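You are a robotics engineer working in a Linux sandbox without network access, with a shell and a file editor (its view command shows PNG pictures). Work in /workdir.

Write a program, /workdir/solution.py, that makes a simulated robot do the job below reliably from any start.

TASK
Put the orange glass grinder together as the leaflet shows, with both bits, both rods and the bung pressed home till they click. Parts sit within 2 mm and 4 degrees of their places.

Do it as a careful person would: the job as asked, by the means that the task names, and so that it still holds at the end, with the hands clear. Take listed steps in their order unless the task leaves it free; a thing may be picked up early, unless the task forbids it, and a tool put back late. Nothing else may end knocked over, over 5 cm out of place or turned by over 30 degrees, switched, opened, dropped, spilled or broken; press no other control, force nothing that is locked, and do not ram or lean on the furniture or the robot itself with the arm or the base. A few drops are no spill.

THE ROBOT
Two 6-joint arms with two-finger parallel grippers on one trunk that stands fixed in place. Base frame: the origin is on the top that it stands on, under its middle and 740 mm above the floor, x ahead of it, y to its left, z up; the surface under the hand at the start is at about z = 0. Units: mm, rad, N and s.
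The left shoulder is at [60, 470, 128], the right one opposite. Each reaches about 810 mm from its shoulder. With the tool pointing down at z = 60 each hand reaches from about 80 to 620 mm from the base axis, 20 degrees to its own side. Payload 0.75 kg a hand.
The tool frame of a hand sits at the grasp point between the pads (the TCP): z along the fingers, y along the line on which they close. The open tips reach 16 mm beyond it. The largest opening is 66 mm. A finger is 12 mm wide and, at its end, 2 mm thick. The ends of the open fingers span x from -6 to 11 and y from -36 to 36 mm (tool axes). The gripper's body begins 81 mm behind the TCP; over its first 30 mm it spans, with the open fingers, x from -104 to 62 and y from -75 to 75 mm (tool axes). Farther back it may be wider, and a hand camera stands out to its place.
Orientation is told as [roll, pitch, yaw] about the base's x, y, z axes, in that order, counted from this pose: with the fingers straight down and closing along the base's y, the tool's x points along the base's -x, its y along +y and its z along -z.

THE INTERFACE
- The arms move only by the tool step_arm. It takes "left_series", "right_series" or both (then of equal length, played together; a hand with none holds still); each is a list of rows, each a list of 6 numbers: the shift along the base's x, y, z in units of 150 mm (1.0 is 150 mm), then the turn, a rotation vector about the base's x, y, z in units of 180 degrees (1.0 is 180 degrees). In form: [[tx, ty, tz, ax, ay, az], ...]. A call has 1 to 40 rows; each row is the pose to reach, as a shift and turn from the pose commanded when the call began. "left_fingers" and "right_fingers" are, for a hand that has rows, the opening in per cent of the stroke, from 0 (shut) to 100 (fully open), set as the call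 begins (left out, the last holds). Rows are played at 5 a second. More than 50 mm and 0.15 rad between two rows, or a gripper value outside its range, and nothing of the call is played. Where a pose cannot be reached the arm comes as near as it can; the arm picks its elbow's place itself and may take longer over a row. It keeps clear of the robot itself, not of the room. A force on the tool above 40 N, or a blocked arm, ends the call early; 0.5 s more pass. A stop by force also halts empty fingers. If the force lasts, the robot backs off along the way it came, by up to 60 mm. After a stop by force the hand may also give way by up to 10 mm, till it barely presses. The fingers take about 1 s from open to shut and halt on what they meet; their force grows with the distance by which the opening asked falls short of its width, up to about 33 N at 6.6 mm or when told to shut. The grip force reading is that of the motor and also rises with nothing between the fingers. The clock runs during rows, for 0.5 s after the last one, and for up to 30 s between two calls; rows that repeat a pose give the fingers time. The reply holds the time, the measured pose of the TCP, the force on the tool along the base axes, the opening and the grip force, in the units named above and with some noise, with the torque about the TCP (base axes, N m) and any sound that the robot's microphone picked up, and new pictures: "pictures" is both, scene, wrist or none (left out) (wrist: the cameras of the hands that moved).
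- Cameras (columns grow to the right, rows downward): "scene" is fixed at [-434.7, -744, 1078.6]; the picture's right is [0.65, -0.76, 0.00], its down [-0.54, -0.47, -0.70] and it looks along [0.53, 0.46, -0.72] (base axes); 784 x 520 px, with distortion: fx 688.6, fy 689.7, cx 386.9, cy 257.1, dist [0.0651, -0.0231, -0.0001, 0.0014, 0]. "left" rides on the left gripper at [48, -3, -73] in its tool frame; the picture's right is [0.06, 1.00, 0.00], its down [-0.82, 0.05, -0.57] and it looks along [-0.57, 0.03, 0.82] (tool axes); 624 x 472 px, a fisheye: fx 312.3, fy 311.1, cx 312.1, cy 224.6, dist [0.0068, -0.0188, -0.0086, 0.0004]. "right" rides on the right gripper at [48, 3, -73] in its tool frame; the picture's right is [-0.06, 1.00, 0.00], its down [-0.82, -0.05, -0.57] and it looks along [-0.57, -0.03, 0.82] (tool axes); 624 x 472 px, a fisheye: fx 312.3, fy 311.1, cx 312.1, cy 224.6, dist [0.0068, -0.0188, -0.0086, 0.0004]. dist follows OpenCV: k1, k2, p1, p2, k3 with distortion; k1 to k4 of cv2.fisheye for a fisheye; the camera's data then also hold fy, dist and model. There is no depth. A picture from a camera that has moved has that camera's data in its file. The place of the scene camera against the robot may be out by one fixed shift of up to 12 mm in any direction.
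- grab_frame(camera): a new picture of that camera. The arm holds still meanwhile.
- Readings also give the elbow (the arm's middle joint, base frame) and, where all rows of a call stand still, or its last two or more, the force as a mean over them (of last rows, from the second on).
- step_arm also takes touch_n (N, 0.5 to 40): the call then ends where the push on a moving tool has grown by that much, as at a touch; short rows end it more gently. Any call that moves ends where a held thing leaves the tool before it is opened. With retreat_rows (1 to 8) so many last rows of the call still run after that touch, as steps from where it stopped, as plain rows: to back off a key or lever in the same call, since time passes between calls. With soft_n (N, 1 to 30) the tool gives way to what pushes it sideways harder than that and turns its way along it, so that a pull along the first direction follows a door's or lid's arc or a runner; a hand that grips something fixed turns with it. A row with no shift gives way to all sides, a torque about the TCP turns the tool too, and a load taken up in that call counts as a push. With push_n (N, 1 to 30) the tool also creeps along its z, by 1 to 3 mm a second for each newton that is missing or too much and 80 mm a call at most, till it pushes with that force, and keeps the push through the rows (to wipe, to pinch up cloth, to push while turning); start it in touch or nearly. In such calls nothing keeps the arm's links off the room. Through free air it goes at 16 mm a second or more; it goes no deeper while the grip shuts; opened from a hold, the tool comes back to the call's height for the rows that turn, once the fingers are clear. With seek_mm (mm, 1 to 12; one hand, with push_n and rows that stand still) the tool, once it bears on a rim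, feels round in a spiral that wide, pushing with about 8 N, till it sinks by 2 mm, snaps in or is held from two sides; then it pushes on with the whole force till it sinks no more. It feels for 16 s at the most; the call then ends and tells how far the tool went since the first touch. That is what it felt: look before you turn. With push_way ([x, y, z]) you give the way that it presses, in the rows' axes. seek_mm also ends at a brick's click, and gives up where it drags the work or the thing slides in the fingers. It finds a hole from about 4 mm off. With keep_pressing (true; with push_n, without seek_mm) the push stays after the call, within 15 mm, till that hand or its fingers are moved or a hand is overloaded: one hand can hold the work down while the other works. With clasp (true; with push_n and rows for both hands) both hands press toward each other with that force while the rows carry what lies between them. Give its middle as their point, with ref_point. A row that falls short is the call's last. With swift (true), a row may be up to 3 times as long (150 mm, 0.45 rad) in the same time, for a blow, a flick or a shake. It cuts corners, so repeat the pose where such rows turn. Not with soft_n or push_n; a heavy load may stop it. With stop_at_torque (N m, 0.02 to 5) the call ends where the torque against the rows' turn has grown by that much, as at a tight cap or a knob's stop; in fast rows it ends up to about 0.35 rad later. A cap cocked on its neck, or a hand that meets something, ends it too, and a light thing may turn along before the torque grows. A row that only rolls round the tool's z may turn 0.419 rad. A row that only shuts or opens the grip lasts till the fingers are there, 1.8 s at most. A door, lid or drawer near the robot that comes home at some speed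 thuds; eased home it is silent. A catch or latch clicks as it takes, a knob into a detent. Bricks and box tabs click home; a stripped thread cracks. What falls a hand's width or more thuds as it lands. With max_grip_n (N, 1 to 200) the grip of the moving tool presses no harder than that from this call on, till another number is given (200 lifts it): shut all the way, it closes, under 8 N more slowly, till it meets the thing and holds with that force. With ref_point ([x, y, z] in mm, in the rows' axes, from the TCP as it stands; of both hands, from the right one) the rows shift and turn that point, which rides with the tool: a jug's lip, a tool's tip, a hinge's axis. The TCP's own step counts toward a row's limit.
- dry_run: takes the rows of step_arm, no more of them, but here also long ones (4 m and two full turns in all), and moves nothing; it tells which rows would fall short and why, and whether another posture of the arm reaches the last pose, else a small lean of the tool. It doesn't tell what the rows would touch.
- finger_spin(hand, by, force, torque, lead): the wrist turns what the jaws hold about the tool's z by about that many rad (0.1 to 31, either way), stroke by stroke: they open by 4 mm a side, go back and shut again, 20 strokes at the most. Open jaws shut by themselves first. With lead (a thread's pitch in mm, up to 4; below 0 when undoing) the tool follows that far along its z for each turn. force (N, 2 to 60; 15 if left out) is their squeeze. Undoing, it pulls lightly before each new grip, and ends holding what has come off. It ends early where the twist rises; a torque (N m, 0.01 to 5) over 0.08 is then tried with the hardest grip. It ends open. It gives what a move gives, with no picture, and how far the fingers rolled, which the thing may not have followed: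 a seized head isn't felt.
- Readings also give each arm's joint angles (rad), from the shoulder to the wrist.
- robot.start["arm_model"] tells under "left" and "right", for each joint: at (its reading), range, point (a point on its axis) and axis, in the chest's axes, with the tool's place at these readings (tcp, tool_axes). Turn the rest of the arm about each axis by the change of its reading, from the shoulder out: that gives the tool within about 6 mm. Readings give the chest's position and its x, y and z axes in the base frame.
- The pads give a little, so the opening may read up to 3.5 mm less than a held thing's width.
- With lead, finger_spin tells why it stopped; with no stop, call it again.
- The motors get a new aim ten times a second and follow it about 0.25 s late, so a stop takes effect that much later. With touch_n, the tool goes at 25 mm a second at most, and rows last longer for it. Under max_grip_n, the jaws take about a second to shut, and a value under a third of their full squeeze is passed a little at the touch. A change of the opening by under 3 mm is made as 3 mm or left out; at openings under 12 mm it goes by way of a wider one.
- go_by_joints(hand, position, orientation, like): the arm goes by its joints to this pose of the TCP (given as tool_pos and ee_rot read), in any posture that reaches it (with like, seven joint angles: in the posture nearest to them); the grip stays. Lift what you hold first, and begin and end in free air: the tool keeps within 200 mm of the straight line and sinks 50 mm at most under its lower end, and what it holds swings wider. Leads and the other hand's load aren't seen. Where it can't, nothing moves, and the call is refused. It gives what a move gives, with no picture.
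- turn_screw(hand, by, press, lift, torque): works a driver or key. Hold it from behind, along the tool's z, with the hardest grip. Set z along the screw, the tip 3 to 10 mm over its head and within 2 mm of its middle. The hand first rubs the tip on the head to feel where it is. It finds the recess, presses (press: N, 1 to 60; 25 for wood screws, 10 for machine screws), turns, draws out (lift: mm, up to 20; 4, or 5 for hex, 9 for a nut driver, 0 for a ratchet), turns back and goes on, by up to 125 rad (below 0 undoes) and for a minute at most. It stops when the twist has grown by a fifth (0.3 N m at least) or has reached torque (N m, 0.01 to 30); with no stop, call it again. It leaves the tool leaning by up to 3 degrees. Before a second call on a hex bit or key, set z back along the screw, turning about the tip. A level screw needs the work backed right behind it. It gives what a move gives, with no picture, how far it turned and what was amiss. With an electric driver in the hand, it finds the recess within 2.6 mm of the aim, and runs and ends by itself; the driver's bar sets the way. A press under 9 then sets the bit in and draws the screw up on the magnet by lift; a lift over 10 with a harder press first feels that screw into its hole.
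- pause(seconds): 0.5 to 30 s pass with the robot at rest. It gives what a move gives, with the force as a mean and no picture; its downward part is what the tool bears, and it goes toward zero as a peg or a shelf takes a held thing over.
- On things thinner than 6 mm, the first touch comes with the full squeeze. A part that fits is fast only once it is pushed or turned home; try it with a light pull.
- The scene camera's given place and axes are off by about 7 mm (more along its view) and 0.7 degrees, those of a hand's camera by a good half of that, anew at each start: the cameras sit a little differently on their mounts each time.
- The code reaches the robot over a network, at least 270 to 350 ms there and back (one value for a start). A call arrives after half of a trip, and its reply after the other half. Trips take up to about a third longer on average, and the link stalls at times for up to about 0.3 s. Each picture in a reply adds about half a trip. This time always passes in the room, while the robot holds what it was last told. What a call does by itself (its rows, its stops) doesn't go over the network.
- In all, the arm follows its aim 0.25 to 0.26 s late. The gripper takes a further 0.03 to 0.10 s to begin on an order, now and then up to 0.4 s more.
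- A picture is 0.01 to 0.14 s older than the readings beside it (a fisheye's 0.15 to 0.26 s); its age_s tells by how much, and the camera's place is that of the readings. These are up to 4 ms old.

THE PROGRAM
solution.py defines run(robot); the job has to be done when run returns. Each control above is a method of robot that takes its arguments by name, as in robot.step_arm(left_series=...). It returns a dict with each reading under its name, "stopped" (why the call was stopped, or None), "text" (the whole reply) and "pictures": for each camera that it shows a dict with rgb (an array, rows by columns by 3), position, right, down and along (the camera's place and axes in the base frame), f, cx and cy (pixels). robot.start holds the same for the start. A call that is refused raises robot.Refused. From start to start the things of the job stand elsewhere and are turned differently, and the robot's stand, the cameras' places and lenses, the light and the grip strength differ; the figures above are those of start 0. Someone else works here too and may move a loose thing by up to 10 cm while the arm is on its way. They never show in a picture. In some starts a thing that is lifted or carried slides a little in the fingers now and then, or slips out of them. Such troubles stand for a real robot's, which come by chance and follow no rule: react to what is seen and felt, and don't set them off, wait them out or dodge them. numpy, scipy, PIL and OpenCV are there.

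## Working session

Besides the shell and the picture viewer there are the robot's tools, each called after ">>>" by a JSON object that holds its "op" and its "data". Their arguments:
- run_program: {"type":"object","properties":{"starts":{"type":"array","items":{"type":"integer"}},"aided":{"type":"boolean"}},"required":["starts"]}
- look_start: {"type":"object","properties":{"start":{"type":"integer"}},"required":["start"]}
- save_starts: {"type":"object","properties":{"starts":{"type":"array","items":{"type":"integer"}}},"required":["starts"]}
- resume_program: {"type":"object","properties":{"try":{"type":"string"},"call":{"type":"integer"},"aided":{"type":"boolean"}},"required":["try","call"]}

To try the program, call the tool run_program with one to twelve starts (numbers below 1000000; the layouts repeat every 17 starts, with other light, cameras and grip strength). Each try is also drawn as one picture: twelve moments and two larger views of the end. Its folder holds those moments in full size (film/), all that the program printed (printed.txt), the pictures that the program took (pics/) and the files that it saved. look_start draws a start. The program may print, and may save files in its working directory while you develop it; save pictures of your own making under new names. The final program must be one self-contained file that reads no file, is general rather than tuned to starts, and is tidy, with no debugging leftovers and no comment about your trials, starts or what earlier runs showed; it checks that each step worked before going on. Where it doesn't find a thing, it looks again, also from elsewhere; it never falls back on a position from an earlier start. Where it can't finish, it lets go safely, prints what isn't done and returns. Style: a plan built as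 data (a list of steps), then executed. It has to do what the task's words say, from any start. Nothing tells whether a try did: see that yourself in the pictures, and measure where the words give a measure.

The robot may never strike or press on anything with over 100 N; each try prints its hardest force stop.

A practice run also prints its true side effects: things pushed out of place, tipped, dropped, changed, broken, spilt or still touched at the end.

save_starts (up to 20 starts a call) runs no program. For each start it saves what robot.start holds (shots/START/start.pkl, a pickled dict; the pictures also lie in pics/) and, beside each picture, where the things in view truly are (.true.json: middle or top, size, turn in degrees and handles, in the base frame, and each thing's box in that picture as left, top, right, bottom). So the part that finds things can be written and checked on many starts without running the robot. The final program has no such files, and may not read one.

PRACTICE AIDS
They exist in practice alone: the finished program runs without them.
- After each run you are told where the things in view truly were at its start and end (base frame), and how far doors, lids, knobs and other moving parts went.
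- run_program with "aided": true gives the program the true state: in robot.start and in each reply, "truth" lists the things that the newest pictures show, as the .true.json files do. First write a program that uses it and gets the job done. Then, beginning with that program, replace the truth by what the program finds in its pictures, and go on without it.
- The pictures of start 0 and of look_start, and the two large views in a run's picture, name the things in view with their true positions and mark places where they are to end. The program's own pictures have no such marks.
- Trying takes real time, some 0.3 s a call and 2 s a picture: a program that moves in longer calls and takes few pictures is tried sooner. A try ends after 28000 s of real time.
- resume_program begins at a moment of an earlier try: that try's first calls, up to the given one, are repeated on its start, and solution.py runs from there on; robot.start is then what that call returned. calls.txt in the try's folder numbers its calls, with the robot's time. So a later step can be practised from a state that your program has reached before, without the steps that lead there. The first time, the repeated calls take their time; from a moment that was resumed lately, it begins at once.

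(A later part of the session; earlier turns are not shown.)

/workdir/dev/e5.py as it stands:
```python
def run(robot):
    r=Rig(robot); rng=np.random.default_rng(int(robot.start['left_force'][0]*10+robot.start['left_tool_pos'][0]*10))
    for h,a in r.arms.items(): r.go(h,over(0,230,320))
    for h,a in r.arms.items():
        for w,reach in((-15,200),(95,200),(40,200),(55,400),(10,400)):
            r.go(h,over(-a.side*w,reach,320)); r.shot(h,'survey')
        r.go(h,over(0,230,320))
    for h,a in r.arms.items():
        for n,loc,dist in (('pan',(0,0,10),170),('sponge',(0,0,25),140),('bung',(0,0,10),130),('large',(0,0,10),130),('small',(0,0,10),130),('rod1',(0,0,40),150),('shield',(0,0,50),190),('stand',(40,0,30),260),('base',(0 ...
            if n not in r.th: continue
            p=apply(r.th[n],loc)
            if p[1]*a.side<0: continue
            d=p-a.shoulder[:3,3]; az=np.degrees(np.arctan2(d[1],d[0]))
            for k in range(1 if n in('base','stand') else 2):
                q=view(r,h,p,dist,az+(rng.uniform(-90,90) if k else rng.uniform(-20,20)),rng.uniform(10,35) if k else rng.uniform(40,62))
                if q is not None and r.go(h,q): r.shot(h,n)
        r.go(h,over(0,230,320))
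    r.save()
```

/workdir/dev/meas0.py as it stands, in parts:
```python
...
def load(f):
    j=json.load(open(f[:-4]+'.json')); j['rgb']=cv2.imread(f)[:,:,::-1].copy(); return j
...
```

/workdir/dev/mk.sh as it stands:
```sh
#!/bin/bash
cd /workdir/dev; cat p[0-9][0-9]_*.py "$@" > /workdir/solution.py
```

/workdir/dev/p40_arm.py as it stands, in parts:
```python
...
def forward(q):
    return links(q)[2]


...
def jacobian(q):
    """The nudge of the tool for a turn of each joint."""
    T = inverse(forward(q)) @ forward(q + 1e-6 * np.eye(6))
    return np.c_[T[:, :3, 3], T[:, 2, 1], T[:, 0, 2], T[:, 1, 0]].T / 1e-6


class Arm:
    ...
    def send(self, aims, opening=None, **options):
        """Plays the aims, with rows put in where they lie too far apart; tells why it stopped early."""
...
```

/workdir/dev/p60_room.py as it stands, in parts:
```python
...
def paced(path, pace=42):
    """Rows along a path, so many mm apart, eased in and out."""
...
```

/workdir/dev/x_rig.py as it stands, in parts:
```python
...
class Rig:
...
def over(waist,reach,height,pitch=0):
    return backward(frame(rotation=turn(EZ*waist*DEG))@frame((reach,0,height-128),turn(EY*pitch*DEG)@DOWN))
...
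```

View /workdir/tmp/a.png

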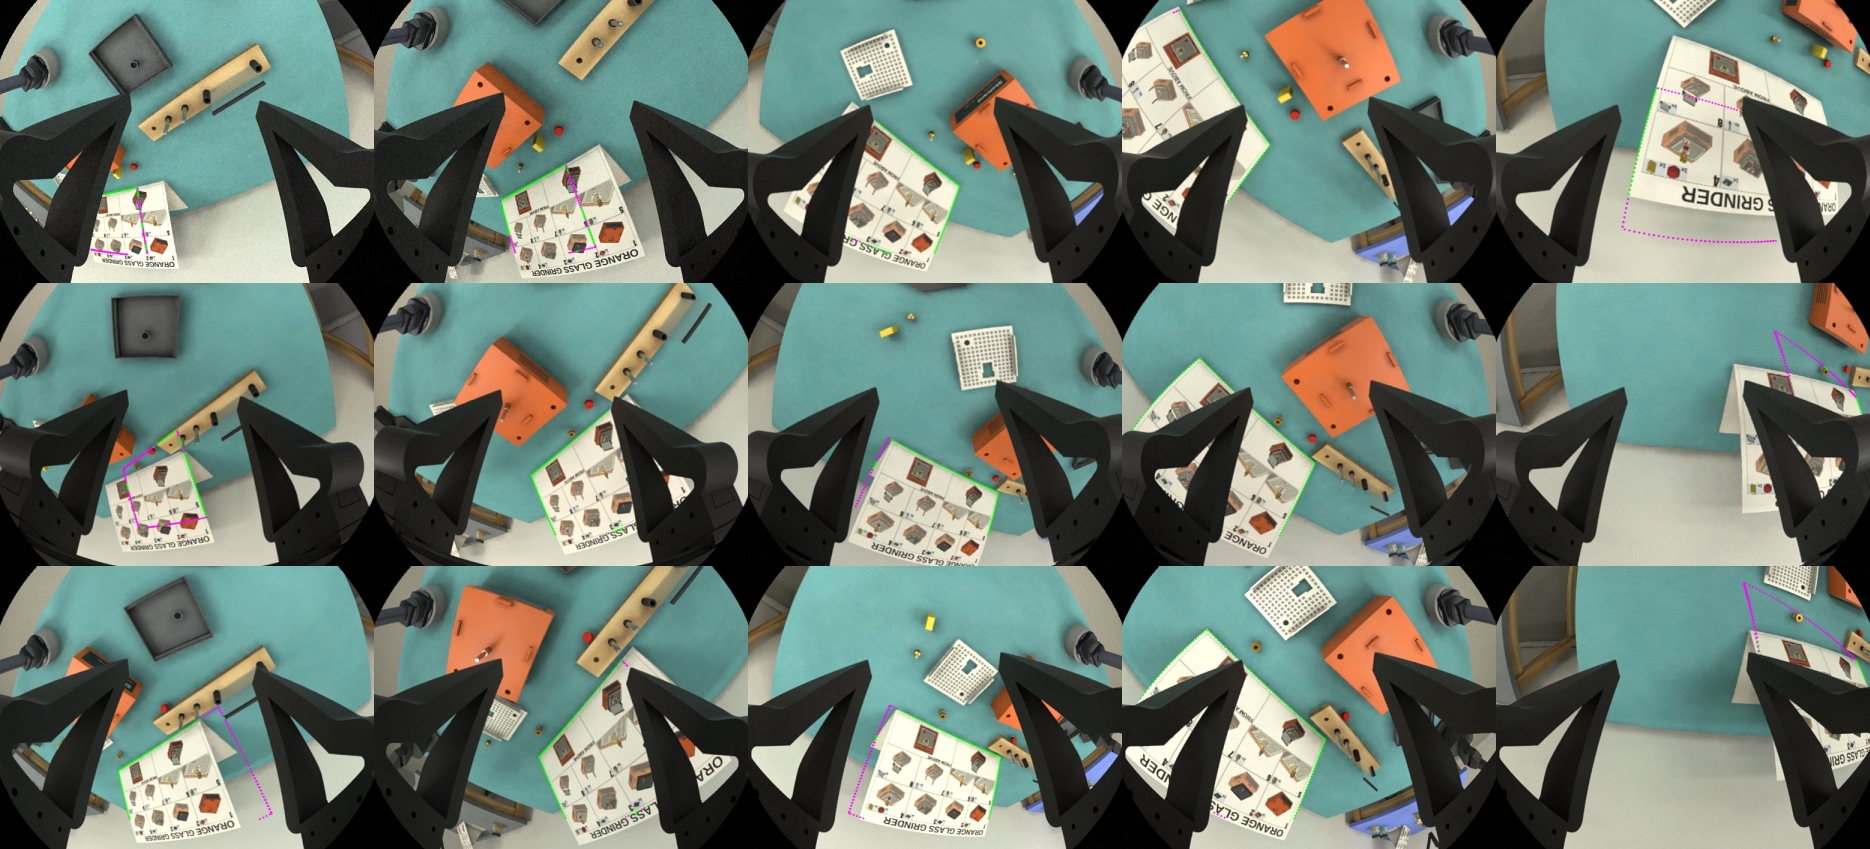

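```bash
cd /workdir/dev && export OMP_NUM_THREADS=1 && cat > t3.py <<'E'
from core import *
L=pickle.load(open(f'/workdir/runs/007_start10/log.pkl','rb'))
for i,(h,q0,aim0,path,aims,q,aim,force,stp) in enumerate(L['moves']):
    if i in(17,18,19): print(i,h[0],q0,aim0,path[-1],q,aim,force,stp,len(path))
    if i==18: print(path, forward(q)[:3,3], forward(path[-1])[:3,3])
E
python t3.py; sed -n 28,40p ../runs/007_start10/calls.txt | cut -c1-600
```

```text
17 l [-0.09  0.74 -0.34 -0.6   1.69  2.28] [-0.08  0.76 -0.35 -0.6   1.69  2.28] [-0.31  0.38 -0.03 -0.15  1.25  1.78] [-0.33  0.4  -0.05 -0.14  1.26  1.77] [-0.33  0.42 -0.04 -0.15  1.26  1.77] [ 1.7 -1.3  3.4] None 19
18 l [-0.33  0.4  -0.05 -0.14  1.26  1.77] [-0.33  0.42 -0.04 -0.15  1.26  1.77] [-0.86 -0.2   0.8   0.68  0.5  -1.05] [-0.06 -0.14  0.62 -0.17  0.6   2.72] [-0.06 -0.16  0.62 -0.16  0.59  2.72] [ 9.5 -0.7  0.7] None 59
[[-0.33  0.4  -0.1  -0.14  1.3   1.77]
 [-0.33  0.4  -0.19 -0.13  1.38  1.77]
 [-0.33  0.41 -0.29 -0.11  1.45  1.77]
 [-0.33  0.41 -0.38 -0.1   1.52  1.77]
 [-0.33  0.41 -0.48 -0.09  1.6   1.77]
 [-0.33  0.42 -0.57 -0.08  1.67  1.77]
 [-0.33  0.42 -0.67 -0.07  1.75  1.77]
 [-0.33  0.42 -0.76 -0.05  1.82  1.77]
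 [-0.33  0.43 -0.86 -0.04  1.9   1.77]
 [-0.33  0.43 -0.95 -0.03  1.97  1.77]
 [-0.33  0.43 -1.05 -0.02  2.05  1.77]
 [-0.33  0.44 -1.15 -0.01  2.12  1.77]
 [-0.34  0.44 -1.19  0.    2.16  1.71]
 [-0.36  0.44 -1.19  0.    2.16  1.59]
 [-0.38  0.44 -1.19  0.    2.16  1.46]
 [-0.41  0.44 -1.19  0.    2.16  1.34]
 [-0.43  0.44 -1.19  0.    2.16  1.21]
 [-0.45  0.44 -1.19  0.    2.16  1.09]
 [-0.48  0.44 -1.19  0.    2.16  0.96]
 [-0.5   0.44 -1.19  0.    2.16  0.84]
 [-0.52  0.44 -1.19  0.    2.16  0.72]
 [-0.55  0.44 -1.19  0.    2.16  0.59]
 [-0.57  0.44 -1.19  0.    2.16  0.47]
 [-0.59  0.44 -1.19  0.    2.16  0.34]
 [-0.62  0.44 -1.19  0.    2.16  0.22]
 [-0.64  0.44 -1.19  0.    2.16  0.09]
 [-0.66  0.44 -1.19  0.    2.16 -0.03]
 [-0.69  0.44 -1.19  0.    2.16 -0.16]
 [-0.71  0.44 -1.19  0.    2.16 -0.28]
 [-0.73  0.44 -1.19  0.    2.16 -0.41]
 [-0.76  0.44 -1.19  0.    2.16 -0.53]
 [-0.78  0.44 -1.19  0.    2.16 -0.65]
 [-0.8   0.44 -1.19  0.    2.16 -0.78]
 [-0.83  0.44 -1.19  0.    2.16 -0.9 ]
 [-0.85  0.44 -1.19  0.    2.16 -1.03]
 [-0.86  0.42 -1.12  0.02  2.1  -1.05]
 [-0.86  0.39 -1.04  0.05  2.03 -1.05]
 [-0.86  0.36 -0.95  0.08  1.96 -1.05]
 [-0.86  0.33 -0.86  0.11  1.88 -1.05]
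 [-0.86  0.3  -0.77  0.14  1.81 -1.05]
 [-0.86  0.28 -0.68  0.17  1.74 -1.05]
 [-0.86  0.25 -0.6   0.2   1.66 -1.05]
 [-0.86  0.22 -0.51  0.23  1.59 -1.05]
 [-0.86  0.19 -0.42  0.26  1.51 -1.05]
 [-0.86  0.16 -0.33  0.29  1.44 -1.05]
 [-0.86  0.14 -0.24  0.32  1.37 -1.05]
 [-0.86  0.11 -0.16  0.35  1.29 -1.05]
 [-0.86  0.08 -0.07  0.38  1.22 -1.05]
 [-0.86  0.05  0.02  0.41  1.15 -1.05]
 [-0.86  0.02  0.11  0.44  1.07 -1.05]
 [-0.86 -0.    0.2   0.47  1.   -1.05]
 [-0.86 -0.03  0.28  0.5   0.93 -1.05]
 [-0.86 -0.06  0.37  0.53  0.85 -1.05]
 [-0.86 -0.09  0.46  0.56  0.78 -1.05]
 [-0.86 -0.12  0.55  0.59  0.71 -1.05]
 [-0.86 -0.15  0.64  0.62  0.63 -1.05]
 [-0.86 -0.17  0.72  0.65  0.56 -1.05]
 [-0.86 -0.19  0.78  0.67  0.52 -1.05]
 [-0.86 -0.2   0.8   0.68  0.5  -1.05]] [378.5 -41.3  -4.2] [ 274.55 -224.57  -24.47]
19 l [-0.06 -0.14  0.62 -0.17  0.6   2.72] [-0.06 -0.16  0.62 -0.16  0.59  2.72] [-0.59  0.18  0.15 -0.08  1.26 -1.29] [-0.59  0.2   0.12 -0.09  1.3  -1.29] [-0.59  0.22  0.11 -0.08  1.29 -1.3 ] [-0.7  0.7  2.6] None 40
28 72.7 s grab_frame
29 80.5 s step_arm
30 80.9 s grab_frame
31 86.7 s step_arm
32 87.0 s grab_frame
33 90.9 s step_arm
34 96.0 s step_arm
35 96.4 s grab_frame
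36 103.7 s step_arm
37 107.0 s step_arm
38 107.4 s grab_frame
39 112.1 s step_arm
40 112.5 s grab_frame
```

```bash
cd /workdir/dev && export OMP_NUM_THREADS=1 && cat > e6.py <<'E'
def run(robot):
    r=Rig(robot); log=[]; h='left'; a=r.arms[h]; rng=np.random.default_rng(0)
    def rec(tag):
        log.append((tag,a.aim.copy(),a.joints.copy(),{k:v for k,v in a.reply.items() if k not in('pictures','truth')}))
    def mv(q,tag,rest=3,**k):
        a.send(np.vstack([np.linspace(a.aim,q,3)[1:]]+[q]*rest),**k); rec(tag)
    for reach,pitch in((330,0),(480,-15)):
        q0=over(12,reach,120,pitch)
        a.send(paced(np.array([a.aim,over(12,300,250),q0])),opening=0); rec('go')
        for i in range(8): mv(q0+rng.choice([-1,1],6)*np.array([.02,.05,.04,.04,.04,.04]),'free')
        mv(over(12,reach,50,pitch),'down')
        for z in(30,15,5,-5,-15,-5,15,40): 
            mv(over(12,reach,z,pitch),f'z{z}')
            if a.reply['stopped']: break
        mv(over(12,reach,60,pitch),'up')
    mv(over(12,480,45,-15),'down')
    a.send(np.array([over(12,480,z,-15) for z in range(42,0,-3)]),touch_n=5); rec('touch')
    for n in(8,20,28):
        a.send(np.array([a.aim]*10),push_n=n,push_way=[0,0,-1]); rec(f'push{n}')
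        a.send(np.array([a.aim]*4)); rec('after')
    a.send(np.array([a.aim]*4),push_n=20,push_way=[0,0,-1],seek_mm=3); rec('seek')
    a.send(np.array([a.aim]*4)); rec('after')
    a.aim=a.joints.copy(); mv(over(12,480,100,-15),'up')
    pickle.dump(log,open('log.pkl','wb'))
E
./mk.sh x_rig.py e6.py
```

```text
(no output)
```

>>> {"op": "run_program", "data": {"starts": [0,1,2], "aided": true}}

```text
start 0: the program ran to its end; ended at 104 s after 42 calls; force stops 2, the hardest at 60 N; side effects: none; picture: runs/008_start0/film.png
truly, at the start (base frame, mm): grinder motor base middle [259.0, -94.0, 63.0], turned -96.0 degrees; grinder water pan middle [176.0, 179.0, 13.0], turned 2.0 degrees; grinder work grid middle [166.0, -284.0, 12.0], turned 79.0 degrees; wick sponge middle [285.0, -490.0, 23.0], turned 141.0 degrees; splash shield middle [429.0, 251.0, 69.0], turned -90.0 degrees; large grinding bit middle [225.0, -410.0, 11.0], turned 141.0 degrees; small grinding bit middle [273.0, -271.0, 15.0], turned -64.0 degrees; filler bung middle [366.0, -235.0, 10.0], turned -137.0 degrees; shield rod middle [430.0, 131.0, 42.0], turned -90.0 degrees; shield rod middle [430.0, 81.0, 42.0], turned -90.0 degrees; grinder leaflet middle [548.0, -292.0, 133.0], turned -95.0 degrees; draining stand middle [429.0, 171.0, 16.0], turned -90.0 degrees
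truly, at the end (base frame, mm): grinder motor base middle [259.0, -94.0, 63.0], turned -96.0 degrees; grinder water pan middle [176.0, 179.0, 13.0], turned 2.0 degrees; grinder work grid middle [166.0, -284.0, 12.0], turned 79.0 degrees; wick sponge middle [285.0, -490.0, 23.0], turned 141.0 degrees; splash shield middle [429.0, 251.0, 69.0], turned -90.0 degrees; large grinding bit middle [225.0, -410.0, 11.0], turned 141.0 degrees; small grinding bit middle [273.0, -271.0, 15.0], turned -64.0 degrees; filler bung middle [366.0, -235.0, 10.0], turned -137.0 degrees; shield rod middle [430.0, 131.0, 42.0], turned -90.0 degrees; shield rod middle [430.0, 81.0, 42.0], turned -90.0 degrees; grinder leaflet middle [548.0, -292.0, 133.0], turned -95.0 degrees; draining stand middle [429.0, 171.0, 16.0], turned -90.0 degrees

start 1: the program ran to its end; ended at 101 s after 41 calls; force stops 2, the hardest at 54 N; side effects: none; picture: runs/008_start1/film.png
truly, at the start (base frame, mm): grinder motor base middle [244.0, -48.0, 63.0], turned -155.0 degrees; grinder water pan middle [117.0, 228.0, 13.0], turned -27.0 degrees; grinder work grid middle [111.0, -276.0, 12.0], turned 76.0 degrees; wick sponge middle [277.0, -201.0, 23.0], turned 143.0 degrees; splash shield middle [352.0, 343.0, 69.0], turned -71.0 degrees; large grinding bit middle [274.0, -390.0, 11.0], turned -95.0 degrees; small grinding bit middle [387.0, -225.0, 15.0], turned -29.0 degrees; filler bung middle [397.0, -46.0, 10.0], turned 143.0 degrees; shield rod middle [391.0, 229.0, 42.0], turned -71.0 degrees; shield rod middle [407.0, 182.0, 42.0], turned -71.0 degrees; draining stand middle [378.0, 267.0, 16.0], turned -71.0 degrees; grinder leaflet middle [569.0, -228.0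, 133.0], turned -78.0 degrees
truly, at the end (base frame, mm): grinder motor base middle [244.0, -48.0, 63.0], turned -155.0 degrees; grinder water pan middle [117.0, 228.0, 13.0], turned -27.0 degrees; grinder work grid middle [111.0, -276.0, 12.0], turned 76.0 degrees; wick sponge middle [277.0, -201.0, 23.0], turned 143.0 degrees; splash shield middle [352.0, 343.0, 69.0], turned -71.0 degrees; large grinding bit middle [274.0, -390.0, 11.0], turned -95.0 degrees; small grinding bit middle [387.0, -225.0, 15.0], turned -29.0 degrees; filler bung middle [397.0, -46.0, 10.0], turned 143.0 degrees; shield rod middle [391.0, 229.0, 42.0], turned -71.0 degrees; shield rod middle [407.0, 182.0, 42.0], turned -71.0 degrees; grinder leaflet middle [569.0, -228.0, 133.0], turned -78.0 degrees; draining stand middle [378.0, 267.0, 16.0], turned -71.0 degrees

start 2: the program ran to its end; ended at 103 s after 42 calls; force stops 3, the hardest at 55 N; side effects: none; picture: runs/008_start2/film.png
truly, at the start (base frame, mm): grinder motor base middle [194.0, -37.0, 63.0], turned -91.0 degrees; grinder water pan middle [144.0, 277.0, 13.0], turned -91.0 degrees; grinder work grid middle [139.0, -283.0, 12.0], turned -20.0 degrees; wick sponge middle [283.0, -161.0, 23.0], turned -172.0 degrees; splash shield middle [343.0, 319.0, 69.0], turned -84.0 degrees; large grinding bit middle [381.0, -130.0, 11.0], turned -25.0 degrees; small grinding bit middle [313.0, -421.0, 15.0], turned 36.0 degrees; filler bung middle [99.0, 83.0, 10.0], turned 7.0 degrees; shield rod middle [356.0, 200.0, 42.0], turned -84.0 degrees; shield rod middle [361.0, 150.0, 42.0], turned -84.0 degrees; draining stand middle [352.0, 240.0, 16.0], turned -84.0 degrees; grinder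 leaflet middle [550.0, -119.0, 133.0], turned -93.0 degrees
truly, at the end (base frame, mm): grinder motor base middle [194.0, -37.0, 63.0], turned -91.0 degrees; grinder water pan middle [144.0, 277.0, 13.0], turned -91.0 degrees; grinder work grid middle [139.0, -283.0, 12.0], turned -20.0 degrees; wick sponge middle [283.0, -161.0, 23.0], turned -172.0 degrees; splash shield middle [343.0, 319.0, 69.0], turned -84.0 degrees; large grinding bit middle [381.0, -130.0, 11.0], turned -25.0 degrees; small grinding bit middle [313.0, -421.0, 15.0], turned 36.0 degrees; filler bung middle [99.0, 83.0, 10.0], turned 7.0 degrees; shield rod middle [356.0, 200.0, 42.0], turned -84.0 degrees; shield rod middle [361.0, 150.0, 42.0], turned -84.0 degrees; grinder leaflet middle [550.0, -119.0, 133.0], turned -93.0 degrees; draining stand middle [352.0, 240.0, 16.0], turned -84.0 degrees
```

```bash
cd /workdir/dev && export OMP_NUM_THREADS=1 && cat > t3.py <<'E'
from core import *
def tau(q,r,h='left'):
    T=forward(q); J=jacobian(q); R=T[:3,:3]
    return J[:3].T@(R.T@np.array(r[h+'_force']))/1000+J[3:].T@(R.T@np.array(r[h+'_moment']))
for st in(0,1,2):
    log=pickle.load(open(f'/workdir/runs/008_start{st}/log.pkl','rb'))
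    X=[];Y=[]
    for i,(tag,aim,q,r) in enumerate(log):
        if st==0: print(tag.ljust(7),((aim-q)*1e3).round(0),tau(q,r),np.array(r['left_force']),np.array(r['left_tool_pos']),(r['stopped'] or '')[:90])
        if i<10: X.append(aim-q);Y.append(tau(q,r))
    X=np.array(X);Y=np.array(Y)
    print([np.polyfit(X[:,j],Y[:,j],1) for j in range(6)])
    if st==0:
      for tag,aim,q,r in log[-10:-2]: print(tag,r['text'][:330].replace('\n',' | '))
E
python t3.py
```

```text
go      [-22.  24.   6.  23. -21. -30.] [ 0.03 -1.3  -1.2   0.07  0.16  0.01] [0.3 0.2 4.7] [380.3 541.1 129.8] 
free    [-19.  23.  10.  16. -19. -34.] [-0.11 -1.34 -1.41 -0.01  0.07  0.04] [1.2 0.1 4.9] [377.  539.6 103.3] 
free    [-26. -10.   8.  31. -26. -32.] [ 0.32  1.83  1.56  0.06 -0.25 -0.02] [-0.1  0.9 -6.3] [383.  542.4 146.8] 
free    [-20.  26.  20.  22. -29. -27.] [ 0.06 -1.   -1.24 -0.01 -0.43 -0.04] [1.2 0.4 2.4] [359.6 549.6 108.1] 
free    [-18.  20.  -2.  18. -21. -26.] [ 0.08  0.94  3.64 -0.03  1.97  0.  ] [-9.2 -2.2 -2.3] [378.6 554.6 121.1] 
free    [-18.  19.  11.  16. -21. -17.] [-0.03 -0.97 -1.62 -0.03 -0.37  0.02] [2.8 0.5 3.3] [364.2 523.1 103.5] 
free    [-15.  -3.   2.  27. -27. -25.] [-0.35  1.32 -0.06 -0.18 -0.51  0.01] [ 4.3  0.1 -2.8] [394.  555.6 148.2] 
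free    [-17.  -3.   2.  19. -23. -26.] [ 0.16  0.2  -2.02  0.13 -1.34  0.06] [7.1 1.9 0.2] [400.9 530.1 148.9] 
free    [-17.  -2.   2.  27. -23. -24.] [-0.18  1.44  1.64 -0.21  0.07 -0.03] [-1.1 -0.9 -5.1] [382.2 539.8 147.9] 
down    [-17.  31.  12.  19. -30. -26.] [ 0.35 -1.2  -1.27  0.13 -0.03 -0.  ] [1.  1.3 4.1] [383.2 541.   63.5] 
z30     [-17.  32.   5.  20. -26. -26.] [ 0.29 -1.29 -1.53  0.12 -0.18 -0.  ] [1.8 1.3 4.1] [382.3 540.7  42. ] 
z15     [-17.  35.  -3.  20. -18. -27.] [ 0.17 -1.29 -1.18  0.09  0.01  0.02] [0.9 0.8 4.3] [381.3 540.8  26. ] 
z5      [-17.  35.   0.  19. -24. -25.] [ 0.54 -1.46 -1.44  0.23 -0.07 -0.01] [1.2 1.9 4.7] [382.  541.   16.7] 
z-5     [-16.  63.   2.  19. -46. -24.] [  0.93 -10.52  -4.4    0.33   2.32  -0.05] [-8.4  0.9 37.3] [381.9 540.8  16.2] 
z-15    [0. 0. 0. 0. 0. 0.] [-0.47  0.23  1.43 -0.19  0.63 -0.01] [-3.7 -2.3  0.1] [381.9 539.8  16.5] stopped in row 2 (left hand): the force on the tool passed its limit at 60 N (the readings
up      [ -2. -32.  -8.  -0.  10.  -4.] [ 0.12  1.77  0.77 -0.05 -0.54 -0.06] [ 1.4  0.5 -6.4] [379.5 538.6  47.7] 
go      [-2.  1. -5. -4. -4. -1.] [ 0.41  0.71  3.65  0.02  2.47 -0.06] [-11.1  -1.6  -0.7] [527.2 570.6 118.5] 
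free    [-6.  5.  5. -6. -2.  4.] [ 0.05 -1.77 -1.66  0.08 -0.3   0.03] [1.9 0.5 4.1] [528.2 557.1  88.7] 
free    [-7. -2. -0.  0. -3. -9.] [-0.47 -0.28  1.   -0.15  0.97  0.01] [-3.8 -2.   1.2] [527.4 589.4 106.3] 
free    [-5. -3.  9. -8. -1. -2.] [-0.08 -1.   -1.55  0.07 -0.7   0.05] [3.1 0.6 1.8] [510.5 571.7  83.7] 
free    [-3. -3.  8. -2. -5. -2.] [ 0.15 -1.19 -1.14 -0.05 -0.16 -0.05] [1.4 0.6 2.9] [522.1 586.4  85.9] 
free    [ -8. -39.   4.  -1.   4.  -1.] [ 0.36  0.96 -2.3   0.15 -1.82 -0.01] [10.6  3.  -1.9] [528.2 570.5 115.7] 
free    [ -0. -39.   4.  -1.   5.  -8.] [-0.03  1.01 -1.63  0.11 -1.46  0.07] [ 8.3  2.1 -2.2] [524.8 585.4 115.9] 
free    [ -0.   1.   4. -12.   1.   6.] [ 0.05 -0.78 -0.06  0.1   0.12  0.03] [-1.9 -0.3  1.4] [509.7 569.9  83.8] 
free    [-6.  0. -7. -4.  2. -1.] [ 0.09  0.95  3.29  0.05  1.94 -0.  ] [-9.7 -1.6 -1.6] [533.5 557.1 105.6] 
down    [ 2.  0. 12. -2. -7.  0.] [-0.02 -1.46 -1.36 -0.08 -0.24 -0.03] [1.7 0.3 3.3] [532.5 569.6  53.6] 
z30     [ 3.  1.  8. -5. -4.  3.] [-0.37 -1.62 -1.34 -0.17 -0.21 -0.06] [ 1.5 -0.6  3.6] [532.  569.7  32.9] 
z15     [ 2.  3.  4. -7. -2.  7.] [ 0.11 -1.92 -1.83  0.01 -0.41 -0.02] [2.4 0.7 4. ] [531.2 569.8  17.8] 
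z5      [  2.  21.   7.  -5. -18.   5.] [-0.59 -9.64 -3.12 -0.14  1.21  0.01] [-8.8 -3.1 23.6] [531.2 569.9  16.5] 
z-5     [0. 0. 0. 0. 0. 0.] [-0.43 -0.14  1.18 -0.12  0.62  0.01] [-4.4 -1.8  0.9] [531.1 569.9  16.8] stopped in row 4 (left hand): the force on the tool passed its limit at 48 N (the readings
up      [  2. -21. -15.  -4.  13.   6.] [-0.18  3.01  2.04  0.03  0.2   0.05] [-0.5 -0.4 -6.7] [525.9 568.5  46.2] 
down    [ 2.  2.  7. -1. -6.  4.] [-0.17  0.06  0.49  0.03  0.28  0.02] [-1.5 -0.7  0.1] [531.2 569.2  47.9] 
touch   [0. 0. 0. 0. 0. 0.] [0.09 1.14 2.05 0.02 0.77 0.01] [-4.9 -0.8 -1.8] [532.6 570.2  17.1] stopped in row 14 (left hand): the force on the tool changed by as much as was asked; the 
push8   [ 0. -1. -1. -0. 14.  1.] [ 0.28 -3.84 -1.54 -0.01  0.12 -0.05] [-3.  -0.1  8.7] [534.8 570.7  16.9] 
after   [ 0. -1. -1. -0. 14.  1.] [ 0.26 -3.61 -1.97  0.01 -0.15 -0.03] [-1.   0.3  7.9] [534.8 570.7  17. ] 
push20  [-0.  1. -8.  0. 26. -0.] [ 0.37 -8.72 -2.18  0.05  1.43 -0.02] [-10.6  -1.5  21.8] [534.7 570.7  16.8] 
after   [ 0.  2. -9. -0. 27.  1.] [ 0.19 -8.89 -2.06  0.02  1.53 -0.01] [-11.3  -2.   22.3] [534.7 570.7  16.8] 
push28  [ -0.   2. -12.  -0.  41.   1.] [ -0.17 -12.33  -1.81  -0.03   2.61   0.02] [-19.3  -4.4  31.4] [536.3 571.1  16.7] 
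after   [ -0.   2. -12.  -0.  41.   1.] [  0.19 -12.31  -2.3    0.05   2.28   0.03] [-17.8  -3.3  30.9] [536.3 571.1  16.7] 
seek    [ 2. -1. -5. -9. 32. 26.] [ 0.84 -3.92  0.79  0.17  1.44 -0.02] [-11.6  -0.7  10.4] [536.6 571.4  17.1] 
after   [ 2. -1. -3. -9. 28. 26.] [ 1.01 -4.44  0.47  0.21  1.4  -0.02] [-11.7  -0.4  11.5] [536.6 571.4  17.1] 
up      [  3. -45. -19.   5.  12. -12.] [0.16 2.47 1.65 0.02 0.05 0.01] [-0.4  0.3 -5.7] [524.8 566.3  72.7] 
[array([-32.32,  -0.58]), array([-71.64,   0.89]), array([-160.7 ,    0.95]), array([-7.8 ,  0.16]), array([70.67,  1.63]), array([0.07, 0.01])]
touch clock: 69.4 | left_tool_pos: [532.6, 570.2, 17.1] | left_ee_rot: [0.0, -0.278, 0.209] | left_force: [-4.9, -0.8, -1.8] | left_moment: [0.03, -0.28, -0.02] | left_grip_width: 0.0 | left_finger_force: 0.1 | left_joint angles: [-0.209, 0.429, 0.0, 1.731, 0.0, 0.705, 0.0] | left_elbow: [234.9, 506.9, 376.1] | right_tool_pos: [388.5, -287.9, 250.2] | ri
push8 clock: 72.3 | left_tool_pos: [534.8, 570.7, 16.9] | left_ee_rot: [0.0, -0.29, 0.21] | left_force: [-3.0, -0.1, 8.7] | left_mean force: [-3.66, -0.26, 10.31] | left_moment: [-0.08, 0.04, 0.03] | left_grip_width: 0.0 | left_finger_force: 0.1 | left_joint angles: [-0.209, 0.431, 0.0, 1.731, 0.0, 0.689, 0.0] | left_elbow: [234.9, 506.9, 376.1] | right_
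after clock: 74.0 | left_tool_pos: [534.8, 570.7, 17.0] | left_ee_rot: [0.0, -0.29, 0.21] | left_force: [-1.0, 0.3, 7.9] | left_mean force: [-2.13, 0.14, 8.15] | left_moment: [-0.07, 0.11, 0.02] | left_grip_width: 0.0 | left_finger_force: 0.1 | left_joint angles: [-0.209, 0.431, 0.0, 1.731, 0.0, 0.689, 0.0] | left_elbow: [234.9, 506.9, 376.1] | right_too
push20 clock: 76.8 | left_tool_pos: [534.7, 570.7, 16.8] | left_ee_rot: [0.0, -0.297, 0.209] | left_force: [-10.6, -1.5, 21.8] | left_mean force: [-10.51, -1.95, 21.77] | left_moment: [-0.18, 0.64, 0.01] | left_grip_width: 0.0 | left_finger_force: 0.4 | left_joint angles: [-0.209, 0.428, 0.0, 1.74, 0.0, 0.677, 0.0] | left_elbow: [234.9, 506.9, 376.1] | ri
after clock: 78.6 | left_tool_pos: [534.7, 570.7, 16.8] | left_ee_rot: [0.0, -0.298, 0.21] | left_force: [-11.3, -2.0, 22.3] | left_mean force: [-11.01, -2.0, 22.25] | left_moment: [-0.17, 0.63, 0.0] | left_grip_width: 0.0 | left_finger_force: 0.3 | left_joint angles: [-0.209, 0.428, 0.0, 1.74, 0.0, 0.677, 0.0] | left_elbow: [234.9, 506.9, 376.1] | right
push28 clock: 81.5 | left_tool_pos: [536.3, 571.1, 16.7] | left_ee_rot: [0.0, -0.309, 0.21] | left_force: [-19.3, -4.4, 31.4] | left_mean force: [-16.81, -3.44, 30.82] | left_moment: [-0.17, 0.73, -0.03] | left_grip_width: 0.0 | left_finger_force: 0.1 | left_joint angles: [-0.209, 0.428, 0.0, 1.744, -0.002, 0.663, 0.0] | left_elbow: [234.9, 506.9, 376.1
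after clock: 83.2 | left_tool_pos: [536.3, 571.1, 16.7] | left_ee_rot: [0.0, -0.309, 0.21] | left_force: [-17.8, -3.3, 30.9] | left_mean force: [-18.51, -3.89, 31.09] | left_moment: [-0.18, 0.69, -0.04] | left_grip_width: 0.0 | left_finger_force: 0.7 | left_joint angles: [-0.209, 0.428, 0.0, 1.744, -0.002, 0.661, 0.0] | left_elbow: [234.9, 506.9, 376.1
seek clock: 100.3 | left_tool_pos: [536.6, 571.4, 17.1] | left_ee_rot: [0.0, -0.304, 0.227] | left_force: [-11.6, -0.7, 10.4] | left_mean force: [-2.45, -1.34, 11.69] | left_moment: [-0.02, -0.14, 0.0] | left_grip_width: 0.0 | left_finger_force: 0.0 | left_joint angles: [-0.208, 0.431, 0.0, 1.735, -0.009, 0.674, 0.024] | left_elbow: [234.9, 506.9, 376
[array([0.82, 0.06]), array([-61.01,   0.72]), array([-72.04,  -0.07]), array([-31.07,   0.59]), array([34.62,  0.44]), array([-4.52, -0.07])]
[array([-30.31,  -0.47]), array([-64.14,   0.73]), array([-192.77,    1.16]), array([-18.34,   0.4 ]), array([-19.87,  -0.49]), array([-4.69, -0.13])]
```

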